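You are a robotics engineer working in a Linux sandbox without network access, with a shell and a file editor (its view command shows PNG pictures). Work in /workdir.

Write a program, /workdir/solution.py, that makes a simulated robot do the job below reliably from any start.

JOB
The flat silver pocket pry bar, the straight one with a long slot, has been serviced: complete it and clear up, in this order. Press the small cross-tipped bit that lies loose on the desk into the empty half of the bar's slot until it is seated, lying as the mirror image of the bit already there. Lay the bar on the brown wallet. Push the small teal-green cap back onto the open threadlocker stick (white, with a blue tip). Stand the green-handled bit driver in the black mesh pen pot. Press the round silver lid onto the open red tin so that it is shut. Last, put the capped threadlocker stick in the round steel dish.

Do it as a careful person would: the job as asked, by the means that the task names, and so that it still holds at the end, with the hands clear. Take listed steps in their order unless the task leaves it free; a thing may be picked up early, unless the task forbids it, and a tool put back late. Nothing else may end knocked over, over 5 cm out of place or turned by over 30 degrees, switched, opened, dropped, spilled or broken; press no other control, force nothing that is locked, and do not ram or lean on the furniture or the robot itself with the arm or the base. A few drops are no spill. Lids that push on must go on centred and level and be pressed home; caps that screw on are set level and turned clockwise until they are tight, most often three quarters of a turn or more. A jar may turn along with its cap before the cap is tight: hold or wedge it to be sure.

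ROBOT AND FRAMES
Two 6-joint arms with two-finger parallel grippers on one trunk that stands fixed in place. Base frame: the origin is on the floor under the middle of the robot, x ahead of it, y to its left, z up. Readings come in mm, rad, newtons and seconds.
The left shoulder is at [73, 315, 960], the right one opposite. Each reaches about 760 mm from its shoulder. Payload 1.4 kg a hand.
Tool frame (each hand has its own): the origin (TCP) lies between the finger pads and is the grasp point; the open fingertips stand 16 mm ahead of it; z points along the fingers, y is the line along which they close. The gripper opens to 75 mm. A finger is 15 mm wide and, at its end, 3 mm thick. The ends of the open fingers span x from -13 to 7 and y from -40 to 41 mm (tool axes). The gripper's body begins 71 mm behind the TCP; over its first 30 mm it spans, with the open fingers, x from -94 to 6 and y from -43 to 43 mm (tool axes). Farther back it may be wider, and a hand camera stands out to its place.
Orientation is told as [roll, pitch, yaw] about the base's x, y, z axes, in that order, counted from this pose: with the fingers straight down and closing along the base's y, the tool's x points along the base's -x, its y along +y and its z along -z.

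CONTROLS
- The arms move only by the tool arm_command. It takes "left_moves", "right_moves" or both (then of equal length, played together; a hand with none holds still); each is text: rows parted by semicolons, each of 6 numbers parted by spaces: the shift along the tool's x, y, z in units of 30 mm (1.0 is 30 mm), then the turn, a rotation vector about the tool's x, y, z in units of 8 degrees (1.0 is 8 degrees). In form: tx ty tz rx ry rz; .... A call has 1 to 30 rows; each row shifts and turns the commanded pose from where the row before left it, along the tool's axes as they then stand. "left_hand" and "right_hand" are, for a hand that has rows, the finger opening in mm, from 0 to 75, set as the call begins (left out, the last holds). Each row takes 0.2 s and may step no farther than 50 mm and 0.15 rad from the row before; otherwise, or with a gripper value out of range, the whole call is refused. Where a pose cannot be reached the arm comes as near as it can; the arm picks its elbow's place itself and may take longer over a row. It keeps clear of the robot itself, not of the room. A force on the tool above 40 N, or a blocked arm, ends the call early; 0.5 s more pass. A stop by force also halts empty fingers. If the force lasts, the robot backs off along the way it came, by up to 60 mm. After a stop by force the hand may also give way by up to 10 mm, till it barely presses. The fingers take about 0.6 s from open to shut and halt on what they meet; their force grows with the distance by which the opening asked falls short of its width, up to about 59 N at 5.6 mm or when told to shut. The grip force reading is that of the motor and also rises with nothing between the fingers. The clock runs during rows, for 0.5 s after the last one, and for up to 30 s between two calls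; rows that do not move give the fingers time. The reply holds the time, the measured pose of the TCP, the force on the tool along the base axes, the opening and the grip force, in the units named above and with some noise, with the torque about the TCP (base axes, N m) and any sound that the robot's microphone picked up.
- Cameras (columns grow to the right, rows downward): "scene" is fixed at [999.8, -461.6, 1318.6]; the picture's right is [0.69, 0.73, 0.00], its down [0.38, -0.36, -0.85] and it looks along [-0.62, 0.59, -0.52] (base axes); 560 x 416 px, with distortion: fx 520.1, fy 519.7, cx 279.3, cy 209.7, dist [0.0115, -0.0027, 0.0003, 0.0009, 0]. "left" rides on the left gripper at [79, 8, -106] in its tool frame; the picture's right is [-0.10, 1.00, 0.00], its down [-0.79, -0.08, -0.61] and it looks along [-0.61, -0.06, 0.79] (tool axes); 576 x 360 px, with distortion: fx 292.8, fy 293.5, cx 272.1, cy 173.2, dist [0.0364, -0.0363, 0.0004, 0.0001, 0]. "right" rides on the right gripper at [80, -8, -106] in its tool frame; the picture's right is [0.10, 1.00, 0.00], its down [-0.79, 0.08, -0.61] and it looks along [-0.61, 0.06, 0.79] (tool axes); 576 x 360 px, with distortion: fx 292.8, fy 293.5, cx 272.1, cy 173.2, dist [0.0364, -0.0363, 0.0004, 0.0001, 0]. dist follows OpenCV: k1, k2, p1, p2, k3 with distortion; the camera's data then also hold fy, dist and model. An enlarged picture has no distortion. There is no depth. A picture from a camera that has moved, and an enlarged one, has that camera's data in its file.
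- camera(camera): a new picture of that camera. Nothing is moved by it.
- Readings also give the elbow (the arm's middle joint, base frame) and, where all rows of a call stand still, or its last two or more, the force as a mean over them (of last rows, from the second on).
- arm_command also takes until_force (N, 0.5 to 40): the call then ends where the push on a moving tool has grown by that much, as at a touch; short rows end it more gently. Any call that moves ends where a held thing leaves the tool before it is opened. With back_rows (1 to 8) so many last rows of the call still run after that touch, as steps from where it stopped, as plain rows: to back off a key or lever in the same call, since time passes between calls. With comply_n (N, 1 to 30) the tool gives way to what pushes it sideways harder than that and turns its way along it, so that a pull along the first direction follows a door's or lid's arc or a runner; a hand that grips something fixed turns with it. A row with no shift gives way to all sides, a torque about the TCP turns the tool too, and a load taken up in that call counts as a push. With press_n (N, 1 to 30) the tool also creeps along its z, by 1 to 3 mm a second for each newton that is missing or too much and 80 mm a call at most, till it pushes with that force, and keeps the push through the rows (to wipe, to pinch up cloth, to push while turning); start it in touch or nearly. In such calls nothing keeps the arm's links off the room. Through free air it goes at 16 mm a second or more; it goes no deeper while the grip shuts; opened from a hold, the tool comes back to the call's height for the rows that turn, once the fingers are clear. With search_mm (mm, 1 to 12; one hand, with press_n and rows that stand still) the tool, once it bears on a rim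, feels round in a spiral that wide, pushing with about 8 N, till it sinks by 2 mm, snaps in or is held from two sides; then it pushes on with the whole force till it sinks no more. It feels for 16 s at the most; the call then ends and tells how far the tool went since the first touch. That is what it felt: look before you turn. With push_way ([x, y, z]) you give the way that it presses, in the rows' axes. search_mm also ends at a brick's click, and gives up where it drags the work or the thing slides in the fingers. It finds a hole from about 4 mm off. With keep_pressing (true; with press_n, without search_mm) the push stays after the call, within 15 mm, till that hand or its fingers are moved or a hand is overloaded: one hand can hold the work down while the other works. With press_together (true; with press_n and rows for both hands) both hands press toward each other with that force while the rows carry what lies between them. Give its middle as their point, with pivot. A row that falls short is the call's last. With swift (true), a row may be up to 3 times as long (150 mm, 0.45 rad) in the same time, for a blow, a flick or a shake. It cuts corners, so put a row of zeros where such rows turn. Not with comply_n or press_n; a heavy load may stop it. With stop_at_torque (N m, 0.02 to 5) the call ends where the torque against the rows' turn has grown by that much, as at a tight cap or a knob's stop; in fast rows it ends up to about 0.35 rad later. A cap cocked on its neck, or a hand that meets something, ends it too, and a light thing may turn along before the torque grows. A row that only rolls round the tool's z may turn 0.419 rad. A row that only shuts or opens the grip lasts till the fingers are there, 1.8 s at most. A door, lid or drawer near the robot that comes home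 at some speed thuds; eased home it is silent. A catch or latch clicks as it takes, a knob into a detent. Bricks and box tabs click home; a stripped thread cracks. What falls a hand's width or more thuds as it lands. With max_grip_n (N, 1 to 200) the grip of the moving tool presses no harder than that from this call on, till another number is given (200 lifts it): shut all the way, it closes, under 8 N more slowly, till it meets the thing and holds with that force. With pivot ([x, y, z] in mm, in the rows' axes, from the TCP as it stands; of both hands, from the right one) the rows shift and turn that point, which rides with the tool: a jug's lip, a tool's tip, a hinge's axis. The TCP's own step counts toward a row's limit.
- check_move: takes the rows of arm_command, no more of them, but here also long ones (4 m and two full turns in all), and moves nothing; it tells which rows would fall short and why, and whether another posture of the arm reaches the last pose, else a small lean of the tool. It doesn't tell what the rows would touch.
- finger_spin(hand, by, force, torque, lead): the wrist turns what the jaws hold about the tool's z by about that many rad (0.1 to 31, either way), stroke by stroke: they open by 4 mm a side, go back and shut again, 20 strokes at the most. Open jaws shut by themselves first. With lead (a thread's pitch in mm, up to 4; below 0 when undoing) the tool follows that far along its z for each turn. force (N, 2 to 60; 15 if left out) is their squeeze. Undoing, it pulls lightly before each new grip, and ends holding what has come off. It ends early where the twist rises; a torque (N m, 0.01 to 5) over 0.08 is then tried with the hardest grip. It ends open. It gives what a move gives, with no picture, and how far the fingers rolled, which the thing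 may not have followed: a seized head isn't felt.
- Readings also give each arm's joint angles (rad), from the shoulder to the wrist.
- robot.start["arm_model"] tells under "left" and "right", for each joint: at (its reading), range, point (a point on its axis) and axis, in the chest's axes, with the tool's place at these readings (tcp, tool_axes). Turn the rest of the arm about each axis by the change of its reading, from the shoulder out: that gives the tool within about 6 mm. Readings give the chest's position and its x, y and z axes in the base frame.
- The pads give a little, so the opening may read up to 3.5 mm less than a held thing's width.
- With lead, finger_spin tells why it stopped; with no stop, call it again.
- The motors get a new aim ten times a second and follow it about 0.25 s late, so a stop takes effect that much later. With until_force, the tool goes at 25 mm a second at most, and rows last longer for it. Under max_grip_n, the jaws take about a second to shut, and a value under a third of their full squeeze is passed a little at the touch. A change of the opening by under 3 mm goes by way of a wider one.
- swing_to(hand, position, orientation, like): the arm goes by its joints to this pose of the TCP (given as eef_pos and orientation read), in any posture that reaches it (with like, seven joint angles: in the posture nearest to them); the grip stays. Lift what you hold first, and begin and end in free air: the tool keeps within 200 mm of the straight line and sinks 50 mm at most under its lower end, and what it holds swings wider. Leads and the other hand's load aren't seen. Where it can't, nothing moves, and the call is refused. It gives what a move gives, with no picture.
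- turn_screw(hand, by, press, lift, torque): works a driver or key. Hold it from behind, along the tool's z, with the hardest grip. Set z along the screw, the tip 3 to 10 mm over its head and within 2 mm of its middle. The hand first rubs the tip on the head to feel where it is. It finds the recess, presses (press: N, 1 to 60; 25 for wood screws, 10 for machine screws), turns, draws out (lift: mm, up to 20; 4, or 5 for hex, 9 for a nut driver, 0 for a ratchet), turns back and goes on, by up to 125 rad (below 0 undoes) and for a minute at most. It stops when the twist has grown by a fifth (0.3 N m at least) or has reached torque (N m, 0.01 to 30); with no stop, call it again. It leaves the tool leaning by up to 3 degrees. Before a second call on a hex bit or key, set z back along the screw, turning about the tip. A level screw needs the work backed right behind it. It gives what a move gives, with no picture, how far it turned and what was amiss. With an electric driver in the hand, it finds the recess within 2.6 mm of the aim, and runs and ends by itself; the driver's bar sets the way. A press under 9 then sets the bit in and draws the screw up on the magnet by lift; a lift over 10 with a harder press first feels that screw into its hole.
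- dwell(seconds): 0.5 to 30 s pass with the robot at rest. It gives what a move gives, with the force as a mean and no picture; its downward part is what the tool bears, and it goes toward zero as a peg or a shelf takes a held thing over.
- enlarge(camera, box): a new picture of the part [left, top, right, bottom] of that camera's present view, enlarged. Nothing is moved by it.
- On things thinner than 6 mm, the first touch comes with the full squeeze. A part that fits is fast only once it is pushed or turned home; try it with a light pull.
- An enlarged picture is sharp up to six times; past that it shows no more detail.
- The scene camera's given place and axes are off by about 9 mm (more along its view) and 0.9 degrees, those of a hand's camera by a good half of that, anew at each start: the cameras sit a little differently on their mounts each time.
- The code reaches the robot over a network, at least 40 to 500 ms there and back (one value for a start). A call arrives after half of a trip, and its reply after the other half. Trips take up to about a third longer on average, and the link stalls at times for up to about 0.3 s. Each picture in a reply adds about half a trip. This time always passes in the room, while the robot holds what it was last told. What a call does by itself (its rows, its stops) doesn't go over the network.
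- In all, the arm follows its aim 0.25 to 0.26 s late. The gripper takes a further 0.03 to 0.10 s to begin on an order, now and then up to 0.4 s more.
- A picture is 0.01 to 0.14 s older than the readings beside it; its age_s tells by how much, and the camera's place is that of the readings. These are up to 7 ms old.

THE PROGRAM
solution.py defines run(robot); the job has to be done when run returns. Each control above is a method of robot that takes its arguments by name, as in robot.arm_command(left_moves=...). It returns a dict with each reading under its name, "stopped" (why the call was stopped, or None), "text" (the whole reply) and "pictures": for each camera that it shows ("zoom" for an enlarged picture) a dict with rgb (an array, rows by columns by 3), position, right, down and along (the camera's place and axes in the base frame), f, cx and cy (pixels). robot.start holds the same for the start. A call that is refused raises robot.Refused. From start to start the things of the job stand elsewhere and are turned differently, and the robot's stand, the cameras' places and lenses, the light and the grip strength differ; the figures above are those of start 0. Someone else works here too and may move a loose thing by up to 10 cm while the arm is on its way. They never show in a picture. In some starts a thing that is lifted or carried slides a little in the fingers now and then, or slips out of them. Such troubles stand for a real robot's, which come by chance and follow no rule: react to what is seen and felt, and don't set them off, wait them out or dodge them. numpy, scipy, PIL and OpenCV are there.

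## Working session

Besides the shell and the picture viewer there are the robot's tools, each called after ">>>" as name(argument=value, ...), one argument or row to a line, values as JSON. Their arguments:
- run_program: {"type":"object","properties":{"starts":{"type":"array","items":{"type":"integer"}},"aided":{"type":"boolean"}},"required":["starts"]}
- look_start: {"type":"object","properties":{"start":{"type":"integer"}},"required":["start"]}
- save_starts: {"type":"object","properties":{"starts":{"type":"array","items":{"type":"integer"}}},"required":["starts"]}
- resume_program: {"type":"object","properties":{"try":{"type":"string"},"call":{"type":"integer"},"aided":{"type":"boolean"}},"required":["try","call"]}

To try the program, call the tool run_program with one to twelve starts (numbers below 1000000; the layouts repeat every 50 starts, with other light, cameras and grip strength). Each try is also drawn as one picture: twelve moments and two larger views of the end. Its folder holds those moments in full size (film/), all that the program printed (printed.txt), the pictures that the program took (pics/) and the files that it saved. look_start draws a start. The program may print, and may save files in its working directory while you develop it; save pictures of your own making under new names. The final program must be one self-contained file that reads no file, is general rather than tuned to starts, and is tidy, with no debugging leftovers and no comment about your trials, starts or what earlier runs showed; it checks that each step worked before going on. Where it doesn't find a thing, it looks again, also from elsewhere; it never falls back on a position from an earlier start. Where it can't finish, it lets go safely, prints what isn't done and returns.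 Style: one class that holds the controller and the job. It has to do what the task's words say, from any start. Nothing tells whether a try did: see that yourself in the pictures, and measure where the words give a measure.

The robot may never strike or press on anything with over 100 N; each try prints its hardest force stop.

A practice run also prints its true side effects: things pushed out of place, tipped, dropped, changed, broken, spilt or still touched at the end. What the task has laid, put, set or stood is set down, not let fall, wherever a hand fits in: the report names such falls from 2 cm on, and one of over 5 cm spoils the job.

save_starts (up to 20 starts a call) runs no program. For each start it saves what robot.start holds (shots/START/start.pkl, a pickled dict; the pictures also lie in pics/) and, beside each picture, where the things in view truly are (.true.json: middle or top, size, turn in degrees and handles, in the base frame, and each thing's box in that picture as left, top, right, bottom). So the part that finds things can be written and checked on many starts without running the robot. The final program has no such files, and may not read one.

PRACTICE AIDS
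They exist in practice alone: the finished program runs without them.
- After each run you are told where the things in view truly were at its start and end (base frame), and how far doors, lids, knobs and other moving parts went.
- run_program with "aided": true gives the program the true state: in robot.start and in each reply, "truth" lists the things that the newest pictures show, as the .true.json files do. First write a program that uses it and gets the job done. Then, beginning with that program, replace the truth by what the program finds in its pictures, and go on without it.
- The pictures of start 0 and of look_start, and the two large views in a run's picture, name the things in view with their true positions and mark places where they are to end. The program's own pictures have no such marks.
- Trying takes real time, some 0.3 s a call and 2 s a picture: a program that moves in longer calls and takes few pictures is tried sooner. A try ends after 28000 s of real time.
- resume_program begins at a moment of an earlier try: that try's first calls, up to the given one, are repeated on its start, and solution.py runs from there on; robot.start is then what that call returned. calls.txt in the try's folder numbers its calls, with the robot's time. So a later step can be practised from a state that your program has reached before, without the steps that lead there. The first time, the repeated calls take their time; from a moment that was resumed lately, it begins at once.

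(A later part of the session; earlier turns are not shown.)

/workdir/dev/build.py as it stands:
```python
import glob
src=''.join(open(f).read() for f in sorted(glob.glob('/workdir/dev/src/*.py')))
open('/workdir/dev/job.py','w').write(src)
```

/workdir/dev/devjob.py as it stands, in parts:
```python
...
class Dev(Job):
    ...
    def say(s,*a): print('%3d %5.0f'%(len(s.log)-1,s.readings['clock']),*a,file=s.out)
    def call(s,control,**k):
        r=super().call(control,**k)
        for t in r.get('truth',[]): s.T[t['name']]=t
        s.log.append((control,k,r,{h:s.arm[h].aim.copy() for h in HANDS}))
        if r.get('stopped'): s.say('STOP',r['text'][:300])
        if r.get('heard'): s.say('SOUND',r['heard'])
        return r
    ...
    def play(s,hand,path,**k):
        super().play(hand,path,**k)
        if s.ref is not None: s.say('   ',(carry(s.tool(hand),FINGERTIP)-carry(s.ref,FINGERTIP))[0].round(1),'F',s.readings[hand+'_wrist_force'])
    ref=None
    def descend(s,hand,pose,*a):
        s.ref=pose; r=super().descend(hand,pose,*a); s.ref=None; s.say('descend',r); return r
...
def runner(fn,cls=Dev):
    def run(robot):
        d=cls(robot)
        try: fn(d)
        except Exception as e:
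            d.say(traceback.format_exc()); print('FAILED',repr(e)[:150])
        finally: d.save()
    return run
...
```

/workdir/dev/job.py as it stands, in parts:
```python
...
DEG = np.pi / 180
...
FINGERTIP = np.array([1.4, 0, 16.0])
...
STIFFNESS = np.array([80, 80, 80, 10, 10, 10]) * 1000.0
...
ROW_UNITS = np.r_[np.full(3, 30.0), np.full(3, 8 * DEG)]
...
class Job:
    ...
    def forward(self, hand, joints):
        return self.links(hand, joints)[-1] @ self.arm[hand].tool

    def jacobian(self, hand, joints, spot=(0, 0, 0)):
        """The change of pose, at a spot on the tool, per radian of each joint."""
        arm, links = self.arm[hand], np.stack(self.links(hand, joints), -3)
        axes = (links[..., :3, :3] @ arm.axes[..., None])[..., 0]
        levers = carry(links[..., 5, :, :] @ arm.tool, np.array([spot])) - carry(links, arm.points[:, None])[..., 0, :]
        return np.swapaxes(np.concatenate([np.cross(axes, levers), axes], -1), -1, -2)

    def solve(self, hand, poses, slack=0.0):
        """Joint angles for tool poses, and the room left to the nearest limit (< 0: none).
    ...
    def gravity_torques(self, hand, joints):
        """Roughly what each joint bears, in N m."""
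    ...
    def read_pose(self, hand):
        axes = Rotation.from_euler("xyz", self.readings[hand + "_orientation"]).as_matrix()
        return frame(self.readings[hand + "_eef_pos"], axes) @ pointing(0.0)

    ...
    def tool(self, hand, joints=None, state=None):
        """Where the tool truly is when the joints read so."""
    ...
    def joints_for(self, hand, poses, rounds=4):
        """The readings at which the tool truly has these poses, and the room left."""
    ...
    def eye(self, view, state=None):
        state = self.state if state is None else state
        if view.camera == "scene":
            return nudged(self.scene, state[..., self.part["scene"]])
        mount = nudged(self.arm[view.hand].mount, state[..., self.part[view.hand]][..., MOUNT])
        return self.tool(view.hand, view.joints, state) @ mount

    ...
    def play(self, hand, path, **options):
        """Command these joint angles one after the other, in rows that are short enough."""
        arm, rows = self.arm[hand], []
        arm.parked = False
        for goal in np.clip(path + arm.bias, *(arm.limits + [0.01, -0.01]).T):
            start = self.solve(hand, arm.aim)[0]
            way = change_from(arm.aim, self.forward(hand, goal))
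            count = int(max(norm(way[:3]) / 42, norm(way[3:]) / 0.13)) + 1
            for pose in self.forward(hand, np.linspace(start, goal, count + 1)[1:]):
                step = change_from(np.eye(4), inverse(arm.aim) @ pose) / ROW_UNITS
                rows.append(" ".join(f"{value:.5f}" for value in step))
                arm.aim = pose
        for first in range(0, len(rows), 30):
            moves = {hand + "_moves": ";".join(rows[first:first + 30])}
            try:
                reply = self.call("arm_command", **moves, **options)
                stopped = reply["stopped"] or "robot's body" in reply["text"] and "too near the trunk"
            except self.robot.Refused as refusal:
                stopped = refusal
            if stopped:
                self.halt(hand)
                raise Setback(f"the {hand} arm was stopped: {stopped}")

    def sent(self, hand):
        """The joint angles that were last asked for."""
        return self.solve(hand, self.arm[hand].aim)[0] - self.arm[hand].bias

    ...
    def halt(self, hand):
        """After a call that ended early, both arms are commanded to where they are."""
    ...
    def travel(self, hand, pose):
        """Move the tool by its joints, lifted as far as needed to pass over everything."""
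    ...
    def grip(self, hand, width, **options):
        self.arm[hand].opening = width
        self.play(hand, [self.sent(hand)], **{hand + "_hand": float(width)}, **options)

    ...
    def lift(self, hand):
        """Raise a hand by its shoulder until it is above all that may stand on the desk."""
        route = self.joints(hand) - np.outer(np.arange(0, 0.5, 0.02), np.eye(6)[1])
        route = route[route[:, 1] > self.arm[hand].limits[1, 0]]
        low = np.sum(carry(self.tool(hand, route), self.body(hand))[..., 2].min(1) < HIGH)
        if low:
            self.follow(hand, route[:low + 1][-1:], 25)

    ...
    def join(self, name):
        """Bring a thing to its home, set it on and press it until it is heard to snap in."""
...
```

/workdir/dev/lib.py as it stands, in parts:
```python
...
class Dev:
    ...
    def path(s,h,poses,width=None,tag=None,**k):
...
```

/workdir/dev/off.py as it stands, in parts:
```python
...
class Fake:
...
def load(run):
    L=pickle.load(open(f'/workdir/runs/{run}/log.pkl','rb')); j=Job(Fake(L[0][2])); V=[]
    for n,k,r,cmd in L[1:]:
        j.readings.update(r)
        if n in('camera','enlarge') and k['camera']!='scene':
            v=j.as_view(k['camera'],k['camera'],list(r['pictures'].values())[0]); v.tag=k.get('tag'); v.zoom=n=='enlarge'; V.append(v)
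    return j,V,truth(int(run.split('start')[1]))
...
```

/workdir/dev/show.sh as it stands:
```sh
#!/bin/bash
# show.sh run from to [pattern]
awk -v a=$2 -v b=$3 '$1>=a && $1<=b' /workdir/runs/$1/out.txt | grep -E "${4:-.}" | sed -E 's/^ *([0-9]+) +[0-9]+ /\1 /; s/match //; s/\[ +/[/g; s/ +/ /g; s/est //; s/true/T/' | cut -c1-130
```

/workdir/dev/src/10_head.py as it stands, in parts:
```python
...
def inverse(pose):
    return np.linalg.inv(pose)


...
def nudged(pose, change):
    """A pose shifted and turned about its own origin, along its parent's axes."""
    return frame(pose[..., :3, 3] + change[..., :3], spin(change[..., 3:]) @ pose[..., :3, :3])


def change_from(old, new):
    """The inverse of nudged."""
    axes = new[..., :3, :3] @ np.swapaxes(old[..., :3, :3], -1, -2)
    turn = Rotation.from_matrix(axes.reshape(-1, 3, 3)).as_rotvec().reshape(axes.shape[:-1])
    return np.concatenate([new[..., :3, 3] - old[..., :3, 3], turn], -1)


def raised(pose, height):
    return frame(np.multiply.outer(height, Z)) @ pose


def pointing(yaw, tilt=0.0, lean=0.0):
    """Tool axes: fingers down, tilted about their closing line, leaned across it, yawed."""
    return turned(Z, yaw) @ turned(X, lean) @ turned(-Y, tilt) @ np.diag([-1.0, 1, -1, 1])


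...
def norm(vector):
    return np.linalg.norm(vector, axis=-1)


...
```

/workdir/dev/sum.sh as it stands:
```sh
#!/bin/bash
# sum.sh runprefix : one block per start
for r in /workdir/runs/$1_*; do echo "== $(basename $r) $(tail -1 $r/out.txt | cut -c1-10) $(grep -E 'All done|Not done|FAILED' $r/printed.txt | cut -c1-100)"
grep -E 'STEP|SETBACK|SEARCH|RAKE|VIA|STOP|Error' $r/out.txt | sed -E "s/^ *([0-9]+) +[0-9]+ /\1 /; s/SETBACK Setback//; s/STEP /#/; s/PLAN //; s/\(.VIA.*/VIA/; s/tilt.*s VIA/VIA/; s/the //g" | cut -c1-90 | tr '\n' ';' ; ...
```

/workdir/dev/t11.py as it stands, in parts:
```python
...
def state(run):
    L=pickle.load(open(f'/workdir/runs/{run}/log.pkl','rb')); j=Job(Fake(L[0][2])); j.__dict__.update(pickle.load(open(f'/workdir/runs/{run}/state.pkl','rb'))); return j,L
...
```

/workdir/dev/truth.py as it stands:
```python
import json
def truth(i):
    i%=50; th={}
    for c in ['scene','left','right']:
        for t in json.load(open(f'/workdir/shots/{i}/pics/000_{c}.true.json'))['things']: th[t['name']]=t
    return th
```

>>> run_program(
  starts=[0,2,6,1],
  aided=true,
)

```text
start 0: the program ran to its end; ended at 529 s after 370 calls; force stops 0; side effects: none; picture: runs/026_start0/film.png
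truly, at the start (base frame, mm): pocket pry bar middle [530.0, 460.0, 764.0], turned -47.0 degrees; wallet middle [559.0, 301.0, 769.0], turned 126.0 degrees; threadlocker stick middle [561.0, -23.0, 794.0], turned -52.0 degrees; magnetic bit handle middle [425.0, -75.0, 771.0], turned 25.0 degrees; pen pot middle [684.0, -133.0, 809.0], turned -46.0 degrees; lever-lid tin middle [384.0, 211.0, 789.0], turned -51.0 degrees; steel parts dish middle [691.0, 145.0, 781.0], turned 147.0 degrees; vernier calliper middle [124.0, 693.0, 763.0], turned -45.0 degrees; calliper slide middle [99.0, 734.0, 764.0], slid to -0.0 (shut 0.0, open 100.0); pry bar cover plate middle [522.0, 468.0, 768.0], turned -47.0 degrees; flat bit middle [523.0, 468.0, 766.0], turned -47.0 degrees; polishing cloth middle [353.0, 892.0, 761.0]; cross bit middle [459.0, 332.0, 763.0], turned -45.0 degrees; bunch of keys middle [629.0, 615.0, 763.0], turned -15.0 degrees; kitchen scale middle [109.0, 964.0, 769.0], turned -43.0 degrees; tin lid middle [276.0, 177.0, 764.0], turned -45.0 degrees
truly, at the end (base frame, mm): pocket pry bar middle [559.0, 302.0, 782.0], turned -54.0 degrees; wallet middle [559.0, 300.0, 769.0], turned 126.0 degrees; threadlocker stick middle [695.0, 148.0, 808.0], turned -17.0 degrees; magnetic bit handle middle [681.0, -132.0, 825.0], turned 3.0 degrees; pen pot middle [684.0, -133.0, 809.0], turned -46.0 degrees; lever-lid tin middle [384.0, 211.0, 789.0], turned -51.0 degrees; steel parts dish middle [691.0, 145.0, 781.0], turned 147.0 degrees; pry bar cover plate middle [552.0, 311.0, 786.0], turned -54.0 degrees; flat bit middle [552.0, 311.0, 784.0], turned -54.0 degrees; tin lid middle [384.0, 211.0, 817.0], turned -14.0 degrees; bunch of keys middle [629.0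, 615.0, 763.0], turned -15.0 degrees; cross bit middle [572.0, 282.0, 783.0], turned -54.0 degrees; vernier calliper middle [124.0, 693.0, 763.0], turned -45.0 degrees; calliper slide middle [99.0, 734.0, 764.0], slid to -0.0 (shut 0.0, open 100.0); coin middle [686.0, 693.0, 761.0], turned -45.0 degrees; wristwatch middle [743.0, 474.0, 765.0], turned -48.0 degrees
truly, parts that move: calliper slide slides from 0 (shut) to 100 (open) mm: -0 at the start, -0 to -0 on the way, -0 at the end
the left arm was stopped: stopped in row 3 (left hand): the arm was blocked; the commanded pose is now the measured one
All done.

start 2: the program ran to its end; ended at 242 s after 120 calls; force stops 0; side effects: none; picture: runs/026_start2/film.png
truly, at the start (base frame, mm): pocket pry bar middle [618.0, 250.0, 764.0], turned -92.0 degrees; wallet middle [487.0, 106.0, 769.0], turned -87.0 degrees; threadlocker stick middle [393.0, 24.0, 794.0], turned -92.0 degrees; magnetic bit handle middle [232.0, 65.0, 771.0], turned -80.0 degrees; pen pot middle [339.0, -214.0, 809.0], turned -104.0 degrees; lever-lid tin middle [352.0, 125.0, 789.0], turned 130.0 degrees; steel parts dish middle [609.0, -93.0, 781.0], turned 95.0 degrees; tin lid middle [320.0, 230.0, 764.0], turned -90.0 degrees; left cross screw middle [526.0, -314.0, 777.0], turned -84.0 degrees; right cross screw middle [529.0, -338.0, 777.0], turned -84.0 degrees; cross bit middle [477.0, 210.0, 763.0], turned -90.0 degrees; screw test block middle [530.0, -350.0, 770.0], turned -84.0 degrees; threadlocker cap middle [397.0, -100.0, 772.0], turned -90.0 degrees; pry bar cover plate middle [618.0, 262.0, 768.0], turned -92.0 degrees; flat bit middle [618.0, 261.0, 766.0], turned -92.0 degrees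; marker pen middle [590.0, -450.0, 769.0], turned 2.0 degrees
truly, at the end (base frame, mm): pocket pry bar middle [567.0, 251.0, 764.0], turned -92.0 degrees; wallet middle [487.0, 106.0, 769.0], turned -87.0 degrees; threadlocker stick middle [393.0, 24.0, 794.0], turned -92.0 degrees; magnetic bit handle middle [232.0, 65.0, 771.0], turned -80.0 degrees; pen pot middle [339.0, -214.0, 809.0], turned -104.0 degrees; lever-lid tin middle [352.0, 125.0, 789.0], turned 130.0 degrees; steel parts dish middle [609.0, -93.0, 781.0], turned 95.0 degrees; right slotted screw middle [534.0, -386.0, 777.0], turned -84.0 degrees; left slotted screw middle [531.0, -362.0, 777.0], turned -84.0 degrees; screw test block middle [530.0, -350.0, 770.0], turned -84.0 degrees; right cross screw middle [529.0, -338.0, 777.0], turned -84.0 degrees; pencil middle [580.0, -485.0, 764.0], turned -4.0 degrees; left cross screw middle [526.0, -314.0, 777.0], turned -84.0 degrees; marker pen middle [590.0, -450.0, 769.0], turned 2.0 degrees; vernier calliper middle [495.0, 702.0, 763.0], turned -90.0 degrees; calliper slide middle [507.0, 749.0, 764.0], slid to -0.0 (shut 0.0, open 100.0)
truly, parts that move: calliper slide slides from 0 (shut) to 100 (open) mm: -0 at the start, -0 to -0 on the way, -0 at the end
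no hand can take the bit to the bar
no hand can take the bit to the bar
no hand can take the bit to the bar
no hand can take the bit to the bar
no hand can take the bit to the bar
no hand can take the bit to the bar
no hand can take the bit to the bar
Not done: press the bit into the bar; lay the bar on the wallet; cap the stick; stand the driver in the pot; shut the tin; put the stick in the dish

start 6: the program ran to its end; ended at 420 s after 251 calls; force stops 0; side effects: none; picture: runs/026_start6/film.png
truly, at the start (base frame, mm): pocket pry bar middle [601.0, 300.0, 764.0], turned -92.0 degrees; wallet middle [524.0, 115.0, 769.0], turned -126.0 degrees; threadlocker stick middle [402.0, -15.0, 794.0], turned -95.0 degrees; magnetic bit handle middle [258.0, 53.0, 771.0], turned -68.0 degrees; pen pot middle [441.0, -260.0, 809.0], turned 34.0 degrees; lever-lid tin middle [378.0, 83.0, 789.0], turned 71.0 degrees; steel parts dish middle [543.0, -81.0, 781.0], turned -15.0 degrees; tin lid middle [370.0, 280.0, 764.0], turned -90.0 degrees; cross bit middle [461.0, 260.0, 763.0], turned -90.0 degrees; right cross screw middle [579.0, -288.0, 777.0], turned -84.0 degrees; left cross screw middle [576.0, -264.0, 777.0], turned -84.0 degrees; left slotted screw middle [581.0, -312.0, 777.0], turned -84.0 degrees; screw test block middle [580.0, -300.0, 770.0], turned -84.0 degrees; right slotted screw middle [584.0, -336.0, 777.0], turned -84.0 degrees; pry bar cover plate middle [601.0, 312.0, 768.0], turned -92.0 degrees; flat bit middle [601.0, 311.0, 766.0], turned -92.0 degrees
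truly, at the end (base frame, mm): pocket pry bar middle [523.0, 115.0, 782.0], turned 54.0 degrees; wallet middle [524.0, 115.0, 769.0], turned -126.0 degrees; threadlocker stick middle [401.0, -15.0, 794.0], turned -94.0 degrees; magnetic bit handle middle [258.0, 53.0, 771.0], turned -68.0 degrees; pen pot middle [441.0, -260.0, 809.0], turned 34.0 degrees; lever-lid tin middle [378.0, 83.0, 789.0], turned 71.0 degrees; steel parts dish middle [543.0, -81.0, 781.0], turned -15.0 degrees; tin lid middle [370.0, 280.0, 764.0], turned -90.0 degrees; right slotted screw middle [584.0, -336.0, 777.0], turned -84.0 degrees; left slotted screw middle [581.0, -312.0, 777.0], turned -84.0 degrees; pencil middle [630.0, -435.0, 764.0], turned -4.0 degrees; screw test block middle [580.0, -300.0, 770.0], turned -84.0 degrees; right cross screw middle [579.0, -288.0, 777.0], turned -84.0 degrees; marker pen middle [640.0, -400.0, 769.0], turned 2.0 degrees; left cross screw middle [576.0, -264.0, 777.0], turned -84.0 degrees; cross bit middle [537.0, 134.0, 784.0], turned 54.0 degrees
the right arm was stopped: too near the trunk
the right arm was stopped: too near the trunk
the right arm was stopped: too near the trunk
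the right arm was stopped: too near the trunk
the right arm was stopped: too near the trunk
the right arm was stopped: too near the trunk
the right arm was stopped: too near the trunk
Not done: stand the driver in the pot; shut the tin; put the stick in the dish

start 1: the program ran to its end; ended at 828 s after 505 calls; force stops 1, the hardest at 40 N; side effects: none; picture: runs/026_start1/film.png
truly, at the start (base frame, mm): pocket pry bar middle [475.0, 263.0, 764.0], turned -47.0 degrees; wallet middle [540.0, 106.0, 769.0], turned -45.0 degrees; threadlocker stick middle [498.0, -127.0, 794.0], turned -94.0 degrees; magnetic bit handle middle [530.0, -249.0, 771.0], turned 123.0 degrees; pen pot middle [764.0, -274.0, 809.0], turned -175.0 degrees; lever-lid tin middle [437.0, 3.0, 789.0], turned -152.0 degrees; steel parts dish middle [761.0, -1.0, 781.0], turned 156.0 degrees; socket-end screw middle [434.0, 308.0, 767.0], turned -47.0 degrees; notch screw middle [451.0, 290.0, 767.0], turned -47.0 degrees; pry bar cover plate middle [467.0, 272.0, 768.0], turned -47.0 degrees; flat bit middle [468.0, 271.0, 766.0], turned -47.0 degrees; cross bit middle [404.0, 136.0, 763.0], turned -45.0 degrees; tin lid middle [346.0, 106.0, 764.0], turned -45.0 degrees; threadlocker cap middle [567.0, -140.0, 772.0], turned -45.0 degrees; bunch of keys middle [700.0, 544.0, 763.0], turned -15.0 degrees; vernier calliper middle [70.0, 497.0, 763.0], turned -45.0 degrees
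truly, at the end (base frame, mm): pocket pry bar middle [539.0, 104.0, 782.0], turned -45.0 degrees; wallet middle [539.0, 104.0, 769.0], turned -45.0 degrees; threadlocker stick middle [498.0, -125.0, 794.0], turned -96.0 degrees; magnetic bit handle middle [765.0, -274.0, 819.0], turned -178.0 degrees; pen pot middle [765.0, -274.0, 809.0], turned -175.0 degrees; lever-lid tin middle [426.0, -8.0, 789.0], turned -155.0 degrees; steel parts dish middle [761.0, -1.0, 781.0], turned 156.0 degrees; vernier calliper middle [70.0, 497.0, 763.0], turned -45.0 degrees; polishing cloth middle [424.0, 821.0, 761.0]; bunch of keys middle [700.0, 544.0, 763.0], turned -15.0 degrees; threadlocker cap middle [498.0, -125.0, 827.0], turned 0.0 degrees; kitchen scale middle [54.0, 769.0, 769.0], turned -43.0 degrees
the left arm was stopped: stopped in row 3 (left hand): the force on the tool passed its limit at 40 N (the readings are from after the stop); the commanded pose is now the measured one
the left arm was stopped: stopped in row 3 (left hand): the arm was blocked (hand on something outside); the commanded pose is now the measured one
the dish is not where it was
the dish is not where it was
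the capped stick is not where it was
the dish is not where it was
the dish is not where it was
the capped stick is not where it was
the dish is not where it was
Not done: put the stick in the dish
```

```bash
cd /workdir; dev/sum.sh 026
```

```text
== 026_start0 369   529  All done.
33 #seat_bit;97 #lay_bar;122 #cap_stick;194 STOP clock: 265.4;195 ('left arm was stopped: stopped in row 3 (left hand): arm was blocked; commanded pose ;239 #stand_driver;239 driver right VIA;296 #shut_tin;344 #put_stick;
== 026_start1 503   823  Not done: put the stick in the dish
33 #seat_bit;73 STOP clock: 112.0;74 ('left arm was stopped: stopped in row 3 (left hand): force on tool passed its limit at;75 #lay_bar;98 #cap_stick;142 #stand_driver;180 #shut_tin;241 STOP clock: 338.3;242 ('left arm was stopped: stopped in row 3 (left hand): arm was blocked (hand on somethi;338 #put_stick;358 ('dish is not where it was');359 SEARCH dish ;373 ('dish is not where it was');374 SEARCH dish ;396 ('capped stick is not where it was');397 SEARCH capped stick ;421 ('dish is not where it was');422 SEARCH dish ;436 ('dish is not where it was');437 SEARCH dish ;460 ('capped stick is not where it was');461 SEARCH capped stick ;490 ('dish is not where it was');
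== 026_start2 119   234  Not done: press the bit into the bar; lay the bar on the wallet; cap the stick; stand the driver in 
33 #seat_bit;33 RAKE bar [618 250 764] -92 0;44 ('no hand can take bit to bar');45 SEARCH bit ;52 SEARCH bar ;59 RAKE bar [567 251 764] -92 0;59 ('no hand can take bit to bar');59 SEARCH bit ;65 SEARCH bar ;71 RAKE bar [567 251 764] -92 0;71 ('no hand can take bit to bar');71 SEARCH bit ;77 SEARCH bar ;83 RAKE bar [567 251 764] -92 0;83 ('no hand can take bit to bar');83 SEARCH bit ;89 SEARCH bar ;95 RAKE bar [567 251 764] -92 0;95 ('no hand can take bit to bar');95 SEARCH bit ;101 SEARCH bar ;107 RAKE bar [567 251 764] -92 0;107 ('no hand can take bit to bar');107 SEARCH bit ;113 SEARCH bar ;119 RAKE bar [567 251 764] -92 0;119 ('no hand can take bit to bar');
== 026_start6 249   412  Not done: stand the driver in the pot; shut the tin; put the stick in the dish
41 #seat_bit;41 bar left VIA;109 #lay_bar;132 #cap_stick;208 #stand_driver;213 ('right arm was stopped: too near trunk');219 ('right arm was stopped: too near trunk');225 ('right arm was stopped: too near trunk');231 ('right arm was stopped: too near trunk');237 ('right arm was stopped: too near trunk');243 ('right arm was stopped: too near trunk');249 ('right arm was stopped: too near trunk');
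```

```bash
cd /workdir; for r in runs/026_*; do echo $r $(stat -c %y $r/job_used.py $r/out.txt | cut -c12-19) $(grep -c -E 'camera|enlarge' $r/calls.txt); done; grep -h PLAN runs/026_*/out.txt | cut -c1-70; dev/show.sh 026_start1 56 75;
```

```text
runs/026_start0 03:42:13 04:00:29 113
runs/026_start1 03:42:16 04:09:59 155
runs/026_start2 03:42:13 03:50:18 55
runs/026_start6 03:42:13 03:55:46 78
 33    61 PLAN bit left tilt 15 [-5. -0. 17.] 0.5s 
 97   148 PLAN bar left tilt 20 [-3.  0. 19.] 0.6s 
122   178 PLAN cap left tilt 42 [-4.  2. 21.] 0.6s 
239   315 PLAN driver right tilt 0 [-44.   0.  20.] 3.9s ('VIA', array
261   355 PLAN driver right tilt 20 [-49.   0.  19.] 0.9s 
296   425 PLAN lid left tilt 5 [ 0. -0. 19.] 0.4s 
344   489 PLAN capped stick left tilt 50 [-5.  3. 52.] 0.6s 
 33    61 PLAN bit left tilt 0 [-8.  0. 16.] 0.5s 
 75   115 PLAN bar left tilt 20 [-3.  0. 19.] 0.5s 
 98   145 PLAN cap right tilt 21 [-2. -0. 22.] 1.0s 
142   200 PLAN driver right tilt 0 [-46.   0.  20.] 1.0s 
180   261 PLAN lid left tilt 15 [-2.  1. 19.] 0.6s 
243   341 PLAN lid right tilt 20 [-2. -2. 19.] 0.5s 
338   463 PLAN capped stick right tilt 70 [-7. -2. 72.] 24.9s 
403   604 PLAN capped stick right tilt 70 [-6. -4. 72.] 23.9s 
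467   743 PLAN capped stick right tilt 70 [-7. -2. 72.] 23.7s 
 41    80 PLAN bar left tilt 8 [ 0. -1. 20.] 15.1s ('VIA', array([530.
 65   133 PLAN bit left tilt 0 [-6.  0. 16.] 1.0s 
109   198 PLAN bar left tilt 0 [-1.  0. 18.] 0.9s 
132   234 PLAN cap right tilt 27 [-1. -2. 22.] 2.6s 
208   346 PLAN driver right tilt 0 [-46.   0.  20.] 0.9s 
214   357 PLAN driver right tilt 0 [-46.   0.  20.] 0.8s 
220   366 PLAN driver right tilt 0 [-46.   0.  20.] 0.9s 
226   376 PLAN driver right tilt 0 [-46.   0.  20.] 0.9s 
232   385 PLAN driver right tilt 0 [-46.   0.  20.] 0.9s 
238   395 PLAN driver right tilt 0 [-46.   0.  20.] 0.8s 
244   404 PLAN driver right tilt 0 [-46.   0.  20.] 0.9s 
56 l f532 bar sc0.88 q0.98 sh0.39 su2 [474.7 262.3 763.5] -47 0 T [475 263 764] -47 0
57 settle 1 from [0.9 -0. -4.2] to [-0.4 0.1 0. ] b [-0.1 0.1 0. ]
58 l f1331 bit sc0.79 q0.75 sh0.70 su0 [491.8 244.9 774.8] 133 0 T [492 246 775] -47 2
59 l f524 bar sc0.86 q0.99 sh0.38 su1 [474.7 262.4 763.5] -47 0 T [475 263 764] -47 0
59 RELEASE bit [24.1 0.4 11.7]
66 settle 2 from [-0.7 0.6 -7.8] to [0.7 -0. 0.8] b [-0.2 0.2 -0. ]
67 [-1. 0.1 1.9] F [1.6, -0.1, 2.9]
68 [-1.1 0.1 1.8] F [3.0, -0.9, 3.0]
68 descend True
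69 [-0.9 0. 6.7] F [-2.5, 0.7, 4.2]
70 [-1.2 0.1 5.9] F [2.4, 0.4, 9.5]
71 [-1.1 -0.1 5.2] F [4.1, -0.8, 13.3]
72 [-1.7 -0. 4.4] F [-2.1, 0.6, 15.9]
73 STOP clock: 112.0
73 SOUND snap
74 SETBACK Setback('the left arm was stopped: stopped in row 3 (left hand): the force on the tool passed its limit at 40 N (the re
75 [31.8 -8.1 131.4] F [7.2, -1.0, 0.4]
75 STEP lay_bar
75 PLAN bar left tilt 20 [-3. 0. 19.] 0.5s 
```

```bash
cd /workdir; dev/show.sh 026_start0 140 200 | cut -c1-100
```

```text
141 l f1023 cap sc0.86 q0.94 sh0.67 su0 [621.6 54.2 784.8] 1 0 T [621 56 785] -45 0
143 l f1087 cap sc0.82 q0.89 sh0.67 su0 [558.1 -20.6 863.4] -2 1 T [557 -20 865] -48 1
144 l f940 stick sc0.87 q0.81 sh0.59 su0 [559.6 -22.7 794. ] -2 0 T [561 -23 794] -52 0
146 settle 2 from [1.5 -2.1 -14.1] to [0.3 0.6 -0.8] b [0.1 -0.4 0.1]
147 l f1121 cap sc0.70 q0.88 sh0.67 su0 [559.6 -23.4 850. ] -2 0 T [559 -22 850] -48 0
148 l f835 stick sc0.82 q0.85 sh0.66 su2 [559.6 -23. 794. ] -2 0 T [561 -23 794] -52 0
149 s f3120 stick sc0.74 q0.87 sh0.80 su4 [559.9 -23.5 794. ] 2 0 T [561 -23 794] -52 0
149 s f3120 cap sc0.61 q0.60 sh0.50 su2 [558.8 -23.1 851. ] -2 0 T [559 -22 850] -48 0
152 settle 3 from [1.2 -0.9 -1.4] to [-0.1 -0.6 0.6] b [0. -0.3 0. ]
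153 l f1158 cap sc0.64 q0.90 sh0.68 su0 [560.3 -23.2 848.8] 1 2 T [560 -22 848] -45 2
154 l f822 stick sc0.85 q0.84 sh0.67 su1 [560.2 -23.6 794. ] 2 0 T [561 -23 794] -52 0
155 s f3073 stick sc0.74 q0.92 sh0.79 su2 [560.3 -23.6 794. ] 2 0 T [561 -23 794] -52 0
155 s f3073 cap sc0.63 q0.77 sh0.53 su1 [559.9 -23.4 848.8] 1 2 T [560 -22 848] -45 2
161 settle 6 from [0.3 -0.5 -5.7] to [0.7 -0.9 1.2] b [0. -0.6 0.2]
162 l f1170 cap sc0.61 q0.90 sh0.68 su0 [559.7 -23.1 841.9] 1 2 T [559 -22 842] -46 2
163 l f742 stick sc0.84 q0.83 sh0.63 su1 [560.2 -23.5 794. ] 1 0 T [561 -23 794] -52 0
164 s f3073 stick sc0.74 q0.91 sh0.73 su1 [560.2 -23.5 794. ] 1 0 T [561 -23 794] -52 0
164 s f3073 cap sc0.58 q0.75 sh0.59 su2 [559.2 -23.3 842.1] 1 2 T [559 -22 842] -46 2
170 settle 6 from [1.1 -0.6 1.1] to [0.5 -0.9 0.6] b [0. -0.5 0. ]
171 l f1174 cap sc0.58 q0.90 sh0.68 su0 [560. -23.2 842.4] 0 2 T [560 -22 842] -46 1
172 l f752 stick sc0.83 q0.85 sh0.63 su3 [560.2 -23.5 794. ] 2 0 T [561 -23 794] -52 0
173 s f3073 stick sc0.78 q0.91 sh0.74 su1 [560.2 -23.5 794. ] 2 0 T [561 -23 794] -52 0
173 s f3073 cap sc0.57 q0.65 sh0.58 su0 [560. -22.9 842.7] 0 2 T [560 -22 842] -46 1
179 settle 6 from [0.3 -1.1 0.5] to [-0.1 -0.4 -0.1] b [0. -0.4 0.2]
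180 l f1158 cap sc0.60 q0.89 sh0.68 su0 [560.6 -23.9 843.1] 0 2 T [561 -23 843] -46 2
181 l f763 stick sc0.85 q0.84 sh0.62 su3 [560.2 -23.5 794. ] 1 0 T [561 -23 794] -52 0
182 s f3073 stick sc0.79 q0.92 sh0.74 su1 [560.2 -23.5 794. ] 1 0 T [561 -23 794] -52 0
182 s f3073 cap sc0.55 q0.67 sh0.58 su0 [560.7 -23.4 843.4] 0 2 T [561 -23 843] -46 2
188 settle 6 from [-0.3 -0.5 -0.2] to [0.8 -0.8 1. ] b [0. -0.6 0.4]
189 [2.4 -1.5 7.2] F [-3.1, 3.3, 1.5]
190 [2.6 -1.5 6.8] F [2.8, -2.0, 2.0]
190 descend True
191 [-1.4 -0.2 5.4] F [-4.3, 2.8, 2.3]
192 [-1.8 0.1 4. ] F [0.2, -0.1, 7.4]
193 [-3. 0.9 1.8] F [2.1, -0.6, 10.8]
194 STOP clock: 265.4
195 SETBACK Setback('the left arm was stopped: stopped in row 3 (left hand): the arm was blocked; th
196 [13.3 -10.9 89.4] F [5.9, -3.9, -0.1]
197 l f1097 cap sc0.89 q0.98 sh0.68 su1 [573.7 -34.5 915.7] 1 8 T [574 -32 915] -45 8
198 [-0.1 -0.8 43.7] F [-5.9, 4.7, -0.7]
199 l f1105 cap sc0.85 q0.91 sh0.68 su0 [561. -24.6 870.8] 1 0 T [561 -23 871] -45 0
200 l f1219 stick sc0.86 q0.54 sh0.52 su1 [560.2 -23.6 794. ] 1 0 T [561 -23 794] -52 0
```

```bash
cd /workdir/dev; cat > blk.py <<'E'
from off import *
import sys
run,a,b=sys.argv[1],int(sys.argv[2]),int(sys.argv[3]); hand=sys.argv[4] if len(sys.argv)>4 else 'left'
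L=pickle.load(open(f'/workdir/runs/{run}/log.pkl','rb')); j=Job(Fake(L[0][2]))
for i in range(a,b+1):
    c,k,r,aim=L[i]; j.readings.update(r)
    if c!='arm_command': continue
    P=j.read_pose(hand); q=j.solve(hand,P)[0]; qa=j.solve(hand,aim[hand])[0]; ch=change_from(P,aim[hand])
    print(i,(q/DEG).round(2),'cmd-',((qa-q)/DEG).round(2),'d %.0f %.1f'%(norm(ch[:3]),norm(ch[3:])/DEG),r[hand+'_wrist_force'],(r['stopped'] or '')[:40])
E
python blk.py 026_start0 189 195; python blk.py 026_start1 235 242;  python blk.py 026_start0 152 170; cd ..; dev/show.sh 026_start1 205 246
```

```text
189 [34.47 48.86 74.41 11.16 94.07  4.88] cmd- [ 0.14  1.06 -0.8   0.92  0.26 -0.11] d 8 1.2 [-3.1, 3.3, 1.5] 
190 [34.38 48.81 74.57 10.89 94.13  4.96] cmd- [-0.07  0.06  0.3   0.69 -0.1   0.15] d 6 1.1 [2.8, -2.0, 2.0] 
191 [34.23 48.81 74.19 12.48 93.6   4.88] cmd- [0.07 1.72 0.58 3.45 0.21 0.2 ] d 34 5.7 [-4.3, 2.8, 2.3] 
192 [34.27 48.97 74.24 12.51 93.73  4.93] cmd- [ 0.04  3.36  1.76  6.57 -0.05  0.14] d 71 11.7 [0.2, -0.1, 7.4] 
193 [34.34 49.08 74.34 12.7  93.62  5.01] cmd- [-0.03  5.04  2.88  9.56 -0.09  0.05] d 105 17.5 [2.1, -0.6, 10.8] 
194 [34.22 48.91 74.26 10.93 93.69  4.95] cmd- [ 0.09  7.08  4.23 14.36 -0.29  0.09] d 152 25.7 [-1.0, 0.9, 1.2] stopped in row 3 (left hand): the arm wa
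235 [38.3  46.6  72.52 45.05 91.65  5.  ] cmd- [0.06 2.6  1.58 1.21 0.25 0.06] d 34 5.4 [1.4, -2.1, 7.0] 
236 [38.34 46.74 72.56 45.05 91.7   5.04] cmd- [0.03 3.82 2.38 1.69 0.16 0.03] d 50 7.9 [-4.6, 3.6, 10.8] 
237 [38.4  46.91 72.36 45.32 91.78  4.99] cmd- [-0.03  5.07  3.49  1.78  0.05  0.08] d 67 10.3 [-0.8, 2.2, 15.6] 
238 [38.4  46.97 72.48 45.26 91.77  4.99] cmd- [-0.03  6.37  4.21  2.34  0.02  0.09] d 83 12.9 [0.2, 0.4, 20.0] 
239 [38.51 47.07 72.61 45.32 91.84  4.94] cmd- [-0.15  7.66  4.95  2.71 -0.09  0.14] d 99 15.3 [-1.2, 1.2, 22.9] 
240 [38.42 47.55 72.59 45.61 91.79  4.98] cmd- [-0.06  8.6   5.88  2.77 -0.06  0.11] d 112 17.3 [-1.2, -0.6, 26.3] 
241 [38.39 46.31 72.89 44.71 91.85  5.02] cmd- [-0.02 11.45  6.74  3.57 -0.16  0.08] d 141 21.8 [-1.2, 1.3, 3.3] stopped in row 3 (left hand): the arm wa
152 [33.85 46.68 75.06 12.34 92.54  5.73] cmd- [-0.06  0.   -0.32  0.06 -0.22 -0.  ] d 2 0.3 [-1.9, 1.7, -0.7] 
156 [33.79 46.65 76.92  9.83 92.45  5.35] cmd- [-0.    0.04 -0.25 -0.15 -0.14  0.12] d 2 0.4 [-2.2, 1.6, -1.0] 
157 [33.73 46.66 76.91  9.51 92.24  5.47] cmd- [ 0.06  0.02 -0.31  0.36  0.07  0.07] d 1 0.1 [-0.2, 0.1, -0.7] 
158 [33.8  46.61 77.01 10.38 92.42  4.93] cmd- [-0.01  0.07 -0.4  -0.25 -0.08  0.13] d 4 0.6 [-2.3, -0.1, -1.0] 
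159 [33.83 46.65 76.99  9.43 92.37  4.95] cmd- [-0.04  0.03 -0.4   0.42 -0.04  0.11] d 1 0.1 [1.5, -0.2, 0.9] 
160 [33.79 46.68 77.02  9.48 92.29  4.89] cmd- [ 0.    0.   -0.43  0.4   0.04  0.16] d 2 0.2 [1.4, -0.6, 0.5] 
161 [33.76 46.63 77.15  9.54 92.31  5.32] cmd- [ 0.04  0.05 -0.57  0.26  0.02 -0.14] d 3 0.3 [-0.3, 0.4, -0.8] 
165 [33.8  46.66 77.03  9.5  92.39  4.66] cmd- [-0.    0.02 -0.47  0.01 -0.05  0.07] d 4 0.5 [-2.7, 2.7, -0.3] 
166 [33.79 46.67 76.99  9.53 92.39  4.66] cmd- [ 0.    0.01 -0.41  0.18 -0.05  0.11] d 3 0.3 [1.4, -1.5, 0.6] 
167 [33.83 46.68 77.    9.52 92.42  4.69] cmd- [-0.04  0.   -0.41  0.2  -0.08  0.05] d 3 0.2 [0.8, -1.0, 0.5] 
168 [33.77 46.6  77.18  9.7  92.31  4.47] cmd- [ 0.02  0.08 -0.59  0.01  0.03  0.26] d 4 0.6 [-1.7, 2.0, -0.6] 
169 [33.74 46.64 77.01  9.03 92.28  4.42] cmd- [ 0.05  0.05 -0.46  0.16  0.06  0.19] d 3 0.3 [0.0, -0.2, -0.4] 
170 [33.76 46.6  77.09  9.51 92.33  4.44] cmd- [ 0.03  0.08 -0.51 -0.03  0.01  0.18] d 4 0.5 [-1.4, 1.0, 0.2] 
206 settle 2 from [-0.2 -0.3 -6.5] to [0.2 -1. 0. ] b [-0.3 -0.1 -0.1]
207 l f844 lid sc0.78 q0.92 sh1.00 su0 [437. 4.8 823.6] -1 0 T [438 3 823] -47 1
208 l f535 tin sc0.71 q0.73 sh0.63 su1 [437. 4.2 788.5] -1 0 T [437 3 789] -152 0
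213 settle 5 from [0.3 -0.8 0.2] to [-0.1 -0.2 -1.1] b [-0.3 0.4 -0.4]
214 l f851 lid sc0.77 q0.92 sh1.00 su0 [437.3 4.1 824.9] -1 0 T [438 2 825] -46 1
215 l f540 tin sc0.70 q0.71 sh0.63 su0 [437. 4.2 788.5] -1 0 T [437 3 789] -152 0
216 [1.2 0.5 1.2] F [-4.1, 3.5, 0.9]
217 [1.3 -0.1 -0.3] F [3.2, -3.5, 2.6]
218 [0.9 0. -0.4] F [4.5, -2.5, 2.7]
218 descend True
218 RELEASE lid [0.9 0. 54.1]
223 l f609 tin sc0.80 q0.60 sh0.64 su5 [437. 4. 788.5] -1 0 T [436 2 789] -151 0
224 l f739 lid sc0.81 q0.84 sh1.00 su1 [437.1 4.2 818.5] -2 3 T [439 1 818] -45 4
230 settle 4 from [-1.9 0.2 -11.6] to [0.3 0.1 -0.8] b [-0.1 0.2 -0.1]
231 [0.6 -0.3 0.9] F [2.4, -1.4, 0.5]
232 [0.7 -0.2 -2.1] F [1.3, -2.1, 1.6]
233 [1. -0.2 -2.2] F [3.4, -3.8, 2.6]
233 descend True
234 [1.1 0.3 -1.3] F [-3.5, 2.5, 2.3]
235 [0.7 0.6 -2. ] F [1.4, -2.1, 7.0]
236 [0.3 1. -3.3] F [-4.6, 3.6, 10.8]
237 [0.1 1.5 -3.8] F [-0.8, 2.2, 15.6]
238 [-0.4 1.8 -4.8] F [0.2, 0.4, 20.0]
239 [-1.5 2.2 -6.2] F [-1.2, 1.2, 22.9]
240 [-3.5 3.8 -10.1] F [-1.2, -0.6, 26.3]
241 STOP clock: 338.3
242 SETBACK Setback('the left arm was stopped: stopped in row 3 (left hand): the arm was blocked (hand on something outside); the 
243 [14.3 -10.8 82.7] F [6.2, -4.2, 0.3]
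243 PLAN lid right tilt 20 [-2. -2. 19.] 0.5s 
244 [-90.3 493. 117.6] F [3.8, 1.9, 1.3]
245 [-83. -493.9 121. ] F [-1.7, 1.4, -0.7]
246 [3.8 4. 50. ] F [-3.3, -4.3, -0.4]
```

```bash
cd /workdir/dev; cat > fric2.py <<'E'
from off import *
DL={'022_start2':[0,-.09,.49,-8.54,-.48,2.92],'022_start6':[0,.07,-.12,4.13,.62,.45],'023_start0':[-.2,.48,.47,1.42,-1.15,-.48],'023_start8':[-.38,.5,1.1,2.6,-1.9,-.5],'023_start12':[0,.57,.25,-.16,.14,-1.5]}
for run,dl in DL.items():
    L=pickle.load(open(f'/workdir/runs/{run}/log.pkl','rb')); j=Job(Fake(L[0][2])); h='left'; j.state[:6]=np.array(dl)*DEG; R=[]
    qs=[];As=[]
    for c,k,r,aim in L[1:]:
        j.readings.update(r); qs.append(j.solve(h,j.read_pose(h))[0]); As.append(j.solve(h,aim[h])[0])
    for i in range(3,len(qs)):
        if L[i+1][0]=='dwell' and L[i][0]=='arm_command':
            rows=np.array([[float(x) for x in row.split()] for row in L[i][1][h+'_moves'].split(';')])*ROW_UNITS
            P=L[i][3][h]
            for row in rows[::-1][:4]: P=P@inverse(nudged(np.eye(4),row))
            last=As[i]-j.solve(h,P)[0]
            qt=j.solve(h,j.tool(h,qs[i]))[0]
            R.append((As[i]-qs[i-1],As[i]-qs[i],last,j.gravity_torques(h,qt),j.gravity_torques(h,qt)-j.gravity_torques(h,qs[i]),qs[i]))
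    R=np.array(R); print(run,len(R))
    for k in range(6):
        e,s,G,dG=R[:,0,k]/DEG,np.sign(R[:,2,k]),R[:,3,k],R[:,4,k]; ok=(abs(R[:,2,k])>0.6*DEG)&(R[:,5,2]>45*DEG)&(abs(e)<3)
        A=np.c_[s,s*abs(G),G,dG,np.ones(len(s))][ok]; x=np.linalg.solve(A.T@A+0.02*np.eye(5),A.T@e[ok]); A0=A[:,[0,4]]; x0=np.linalg.lstsq(A0,e[ok],rcond=None)[0]
        print('  j%d n%d'%(k+1,ok.sum()),x,'res %.2f'%(e[ok]-A@x).std(),'plain',x0,'res %.2f'%(e[ok]-A0@x0).std(),'|G| %.1f±%.1f'%(abs(G).mean(),abs(G).std()),'creep %.2f'%((R[:,1,k]-R[:,0,k])[ok]/DEG).std())
E
python fric2.py
```

```text
022_start2 70
  j1 n56 [ 0.19  0.    0.    0.   -0.12] res 0.19 plain [ 0.19 -0.12] res 0.19 |G| 0.0±0.0 creep 0.03
  j2 n62 [-0.1   0.08  0.02  1.54  1.43] res 0.32 plain [0.58 0.32] res 0.38 |G| 8.6±2.8 creep 0.05
  j3 n62 [-0.12  0.08 -0.13 -0.99  0.57] res 0.71 plain [ 0.39 -0.53] res 0.72 |G| 6.4±0.4 creep 0.14
  j4 n59 [ 0.11  0.19 -0.2  -0.61  0.53] res 0.40 plain [0.33 0.13] res 0.41 |G| 1.1±0.4 creep 0.08
  j5 n58 [ 0.32 -1.45 -1.25  0.29 -0.12] res 0.17 plain [ 0.28 -0.12] res 0.19 |G| 0.1±0.1 creep 0.04
  j6 n61 [ 0.26 -0.01 -0.   -0.   -0.27] res 0.23 plain [ 0.26 -0.27] res 0.23 |G| 0.0±0.0 creep 0.03
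022_start6 70
  j1 n59 [0.23 0.   0.   0.   0.05] res 0.12 plain [0.23 0.05] res 0.12 |G| 0.0±0.0 creep 0.02
  j2 n55 [ 0.24  0.04 -0.06 -1.51  0.87] res 0.30 plain [ 0.61 -0.2 ] res 0.35 |G| 9.9±2.4 creep 0.04
  j3 n60 [-0.89  0.21  0.09 -0.15 -0.37] res 0.36 plain [0.36 0.22] res 0.38 |G| 5.9±0.5 creep 0.10
  j4 n62 [ 0.18  0.19 -0.2   0.79  0.11] res 0.20 plain [ 0.35 -0.16] res 0.25 |G| 0.5±0.6 creep 0.05
  j5 n52 [ 0.32  0.12 -0.4   0.3  -0.04] res 0.15 plain [ 0.36 -0.04] res 0.16 |G| 0.1±0.1 creep 0.03
  j6 n62 [ 0.29  0.01 -0.02 -0.   -0.03] res 0.18 plain [ 0.29 -0.03] res 0.18 |G| 0.0±0.0 creep 0.06
023_start0 60
  j1 n56 [0.2 0.  0.  0.  0.1] res 0.13 plain [0.2 0.1] res 0.13 |G| 0.0±0.0 creep 0.02
  j2 n53 [ 0.09  0.06 -0.   -1.65  0.46] res 0.31 plain [0.69 0.18] res 0.34 |G| 10.2±2.9 creep 0.04
  j3 n53 [ 0.41  0.01  0.01  1.46 -0.29] res 0.51 plain [ 0.48 -0.35] res 0.51 |G| 6.1±0.4 creep 0.08
  j4 n50 [ 0.36 -0.01  0.04 -1.41 -0.06] res 0.34 plain [0.35 0.08] res 0.35 |G| 0.7±0.5 creep 0.07
  j5 n50 [ 0.39 -0.3  -0.63 -0.12  0.05] res 0.16 plain [0.42 0.06] res 0.17 |G| 0.1±0.1 creep 0.04
  j6 n52 [ 0.31 -0.   -0.   -0.    0.05] res 0.19 plain [0.31 0.05] res 0.19 |G| 0.0±0.0 creep 0.04
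023_start8 60
  j1 n52 [0.18 0.   0.   0.   0.09] res 0.18 plain [0.18 0.09] res 0.18 |G| 0.0±0.0 creep 0.02
  j2 n52 [ 0.1   0.06  0.01  0.52 -0.32] res 0.30 plain [0.76 0.03] res 0.32 |G| 10.3±2.3 creep 0.05
  j3 n50 [ 0.81 -0.06  0.01  1.4   0.02] res 0.43 plain [ 0.49 -0.14] res 0.43 |G| 5.9±0.5 creep 0.06
  j4 n52 [ 0.25  0.24  0.09 -2.93 -0.4 ] res 0.29 plain [ 0.39 -0.05] res 0.35 |G| 0.5±0.6 creep 0.06
  j5 n42 [ 0.25  0.2  -0.54 -0.91  0.05] res 0.15 plain [0.32 0.02] res 0.18 |G| 0.1±0.1 creep 0.05
  j6 n55 [ 0.35  0.   -0.   -0.    0.07] res 0.23 plain [0.35 0.07] res 0.23 |G| 0.0±0.0 creep 0.04
023_start12 60
  j1 n54 [ 0.17  0.    0.    0.   -0.16] res 0.22 plain [ 0.17 -0.16] res 0.22 |G| 0.0±0.0 creep 0.02
  j2 n52 [-0.2   0.09 -0.01 -1.3   0.19] res 0.21 plain [0.63 0.18] res 0.29 |G| 9.5±2.5 creep 0.04
  j3 n51 [ 0.13  0.06 -0.    0.04 -0.35] res 0.41 plain [ 0.5  -0.37] res 0.41 |G| 5.9±0.5 creep 0.07
  j4 n50 [ 0.28 -0.04 -0.2  -1.47  0.12] res 0.32 plain [0.31 0.05] res 0.33 |G| 0.6±0.5 creep 0.06
  j5 n44 [ 0.3   0.23 -0.3  -0.1  -0.07] res 0.15 plain [ 0.34 -0.07] res 0.16 |G| 0.1±0.1 creep 0.04
  j6 n53 [ 0.36 -0.    0.   -0.   -0.15] res 0.22 plain [ 0.36 -0.15] res 0.22 |G| 0.0±0.0 creep 0.05
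```

```bash
cd /workdir; cat > solution.py <<'E'
import sys; sys.path.insert(0,'/workdir/dev')
from devjob import *
def fn(d):
    hand='left'; d.lift(hand); d.grip(hand,0); arm=d.arm[hand]
    def rep(tag):
        ch=change_from(d.read_pose(hand),arm.aim); d.say(tag,'d %.0f %.1f'%(norm(ch[:3]),norm(ch[3:])/DEG),d.read_pose(hand)[:3,3].round(1),d.readings[hand+'_wrist_force'],d.readings['stopped'])
    for tilt,place in ((10,[540,520,776]),(42,[610,520,776])):
        pose=pointing(0.4,tilt*DEG); pose[:3,3]=place
        def touch():
            d.travel(hand,raised(pose,30)); d.descend(hand,pose,20); p=d.tool(hand); goal=d.joints_for(hand,raised(p,-1))[0]
            return goal,-d.jacobian(hand,goal,FINGERTIP)[2]/STIFFNESS
        goal,give=touch(); per=norm(change_from(d.forward(hand,goal),d.forward(hand,goal+give))[:3]); d.say('mm per N',per)
        try:
            for far in (50,80,100,110,118,126,134,142,150,160,170,180):
                d.play(hand,np.linspace(d.sent(hand),goal+give*far/per,3)[[1,2,2]]); rep('static %d'%far)
        except Setback as e: rep('stop')
        goal,give=touch()
        try:
            d.play(hand,np.linspace(d.sent(hand),goal+give*90/per,6)[1:]); rep('pre')
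            for far in (130,150,170,190):
                d.play(hand,goal+np.outer([110,(110+far)/2,far,(110+far)/2,100,90],give)/per); rep('pulse %d'%far)
        except Setback as e: rep('stop')
        goal,give=touch()
        try:
            d.play(hand,np.linspace(d.sent(hand),goal+give*90/per,6)[1:]); rep('pre')
            for n in (22,26,30,30):
                way=(inverse(arm.aim)[:3,:3]@-Z).round(3).tolist()
                r=d.call('arm_command',left_moves=';'.join(['0 0 0 0 0 0']*8),press_n=n,push_way=way); rep('press_n %d'%n); d.say([l for l in r['text'].split('\n') if 'press' in l])
            d.call('dwell',seconds=1); rep('after')
        except Setback as e: rep('stop')
        d.halt(hand); d.lift(hand)
run=runner(fn)
E
```

```text
(no output)
```

>>> run_program(
  starts=[3],
  aided=true,
)

```text
start 3: the program ran to its end; ended at 41 s after 20 calls; force stops 0; side effects: none; picture: runs/027_start3/film.png
truly, at the start (base frame, mm): pocket pry bar middle [482.0, 340.0, 764.0], turned -47.0 degrees; wallet middle [536.0, 168.0, 769.0], turned -133.0 degrees; threadlocker stick middle [562.0, -121.0, 794.0], turned -33.0 degrees; magnetic bit handle middle [466.0, -68.0, 771.0], turned -24.0 degrees; pen pot middle [718.0, -148.0, 809.0], turned -175.0 degrees; lever-lid tin middle [357.0, 12.0, 789.0], turned -128.0 degrees; steel parts dish middle [664.0, 42.0, 781.0], turned 165.0 degrees; pry bar cover plate middle [473.0, 349.0, 768.0], turned -47.0 degrees; flat bit middle [474.0, 348.0, 766.0], turned -47.0 degrees; socket-end screw middle [440.0, 385.0, 767.0], turned -47.0 degrees; cross bit middle [411.0, 213.0, 763.0], turned -45.0 degrees; tip-end screw middle [515.0, 304.0, 767.0], turned -47.0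 degrees; tin lid middle [346.0, 177.0, 764.0], turned -45.0 degrees; threadlocker cap middle [573.0, -63.0, 772.0], turned -45.0 degrees
truly, at the end (base frame, mm): pocket pry bar middle [482.0, 340.0, 764.0], turned -47.0 degrees; wallet middle [536.0, 168.0, 769.0], turned -133.0 degrees; threadlocker stick middle [562.0, -121.0, 794.0], turned -33.0 degrees; magnetic bit handle middle [466.0, -68.0, 771.0], turned -24.0 degrees; pen pot middle [718.0, -148.0, 809.0], turned -175.0 degrees; lever-lid tin middle [357.0, 12.0, 789.0], turned -128.0 degrees; steel parts dish middle [664.0, 42.0, 781.0], turned 165.0 degrees; bunch of keys middle [700.0, 615.0, 763.0], turned -15.0 degrees; socket-end screw middle [440.0, 385.0, 767.0], turned -47.0 degrees; pry bar cover plate middle [473.0, 349.0, 768.0], turned -47.0 degrees; flat bit middle [474.0, 348.0, 766.0], turned -47.0 degrees; tip-end screw middle [515.0, 304.0, 767.0], turned -47.0 degrees; coin middle [778.0, 658.0, 761.0], turned -45.0 degrees; coin middle [757.0, 693.0, 761.0], turned -45.0 degrees; wristwatch middle [813.0, 474.0, 765.0], turned -48.0 degrees; threadlocker cap middle [573.0, -63.0, 772.0], turned -45.0 degrees
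FAILED Setback('the left arm did not get where it was sent')
```

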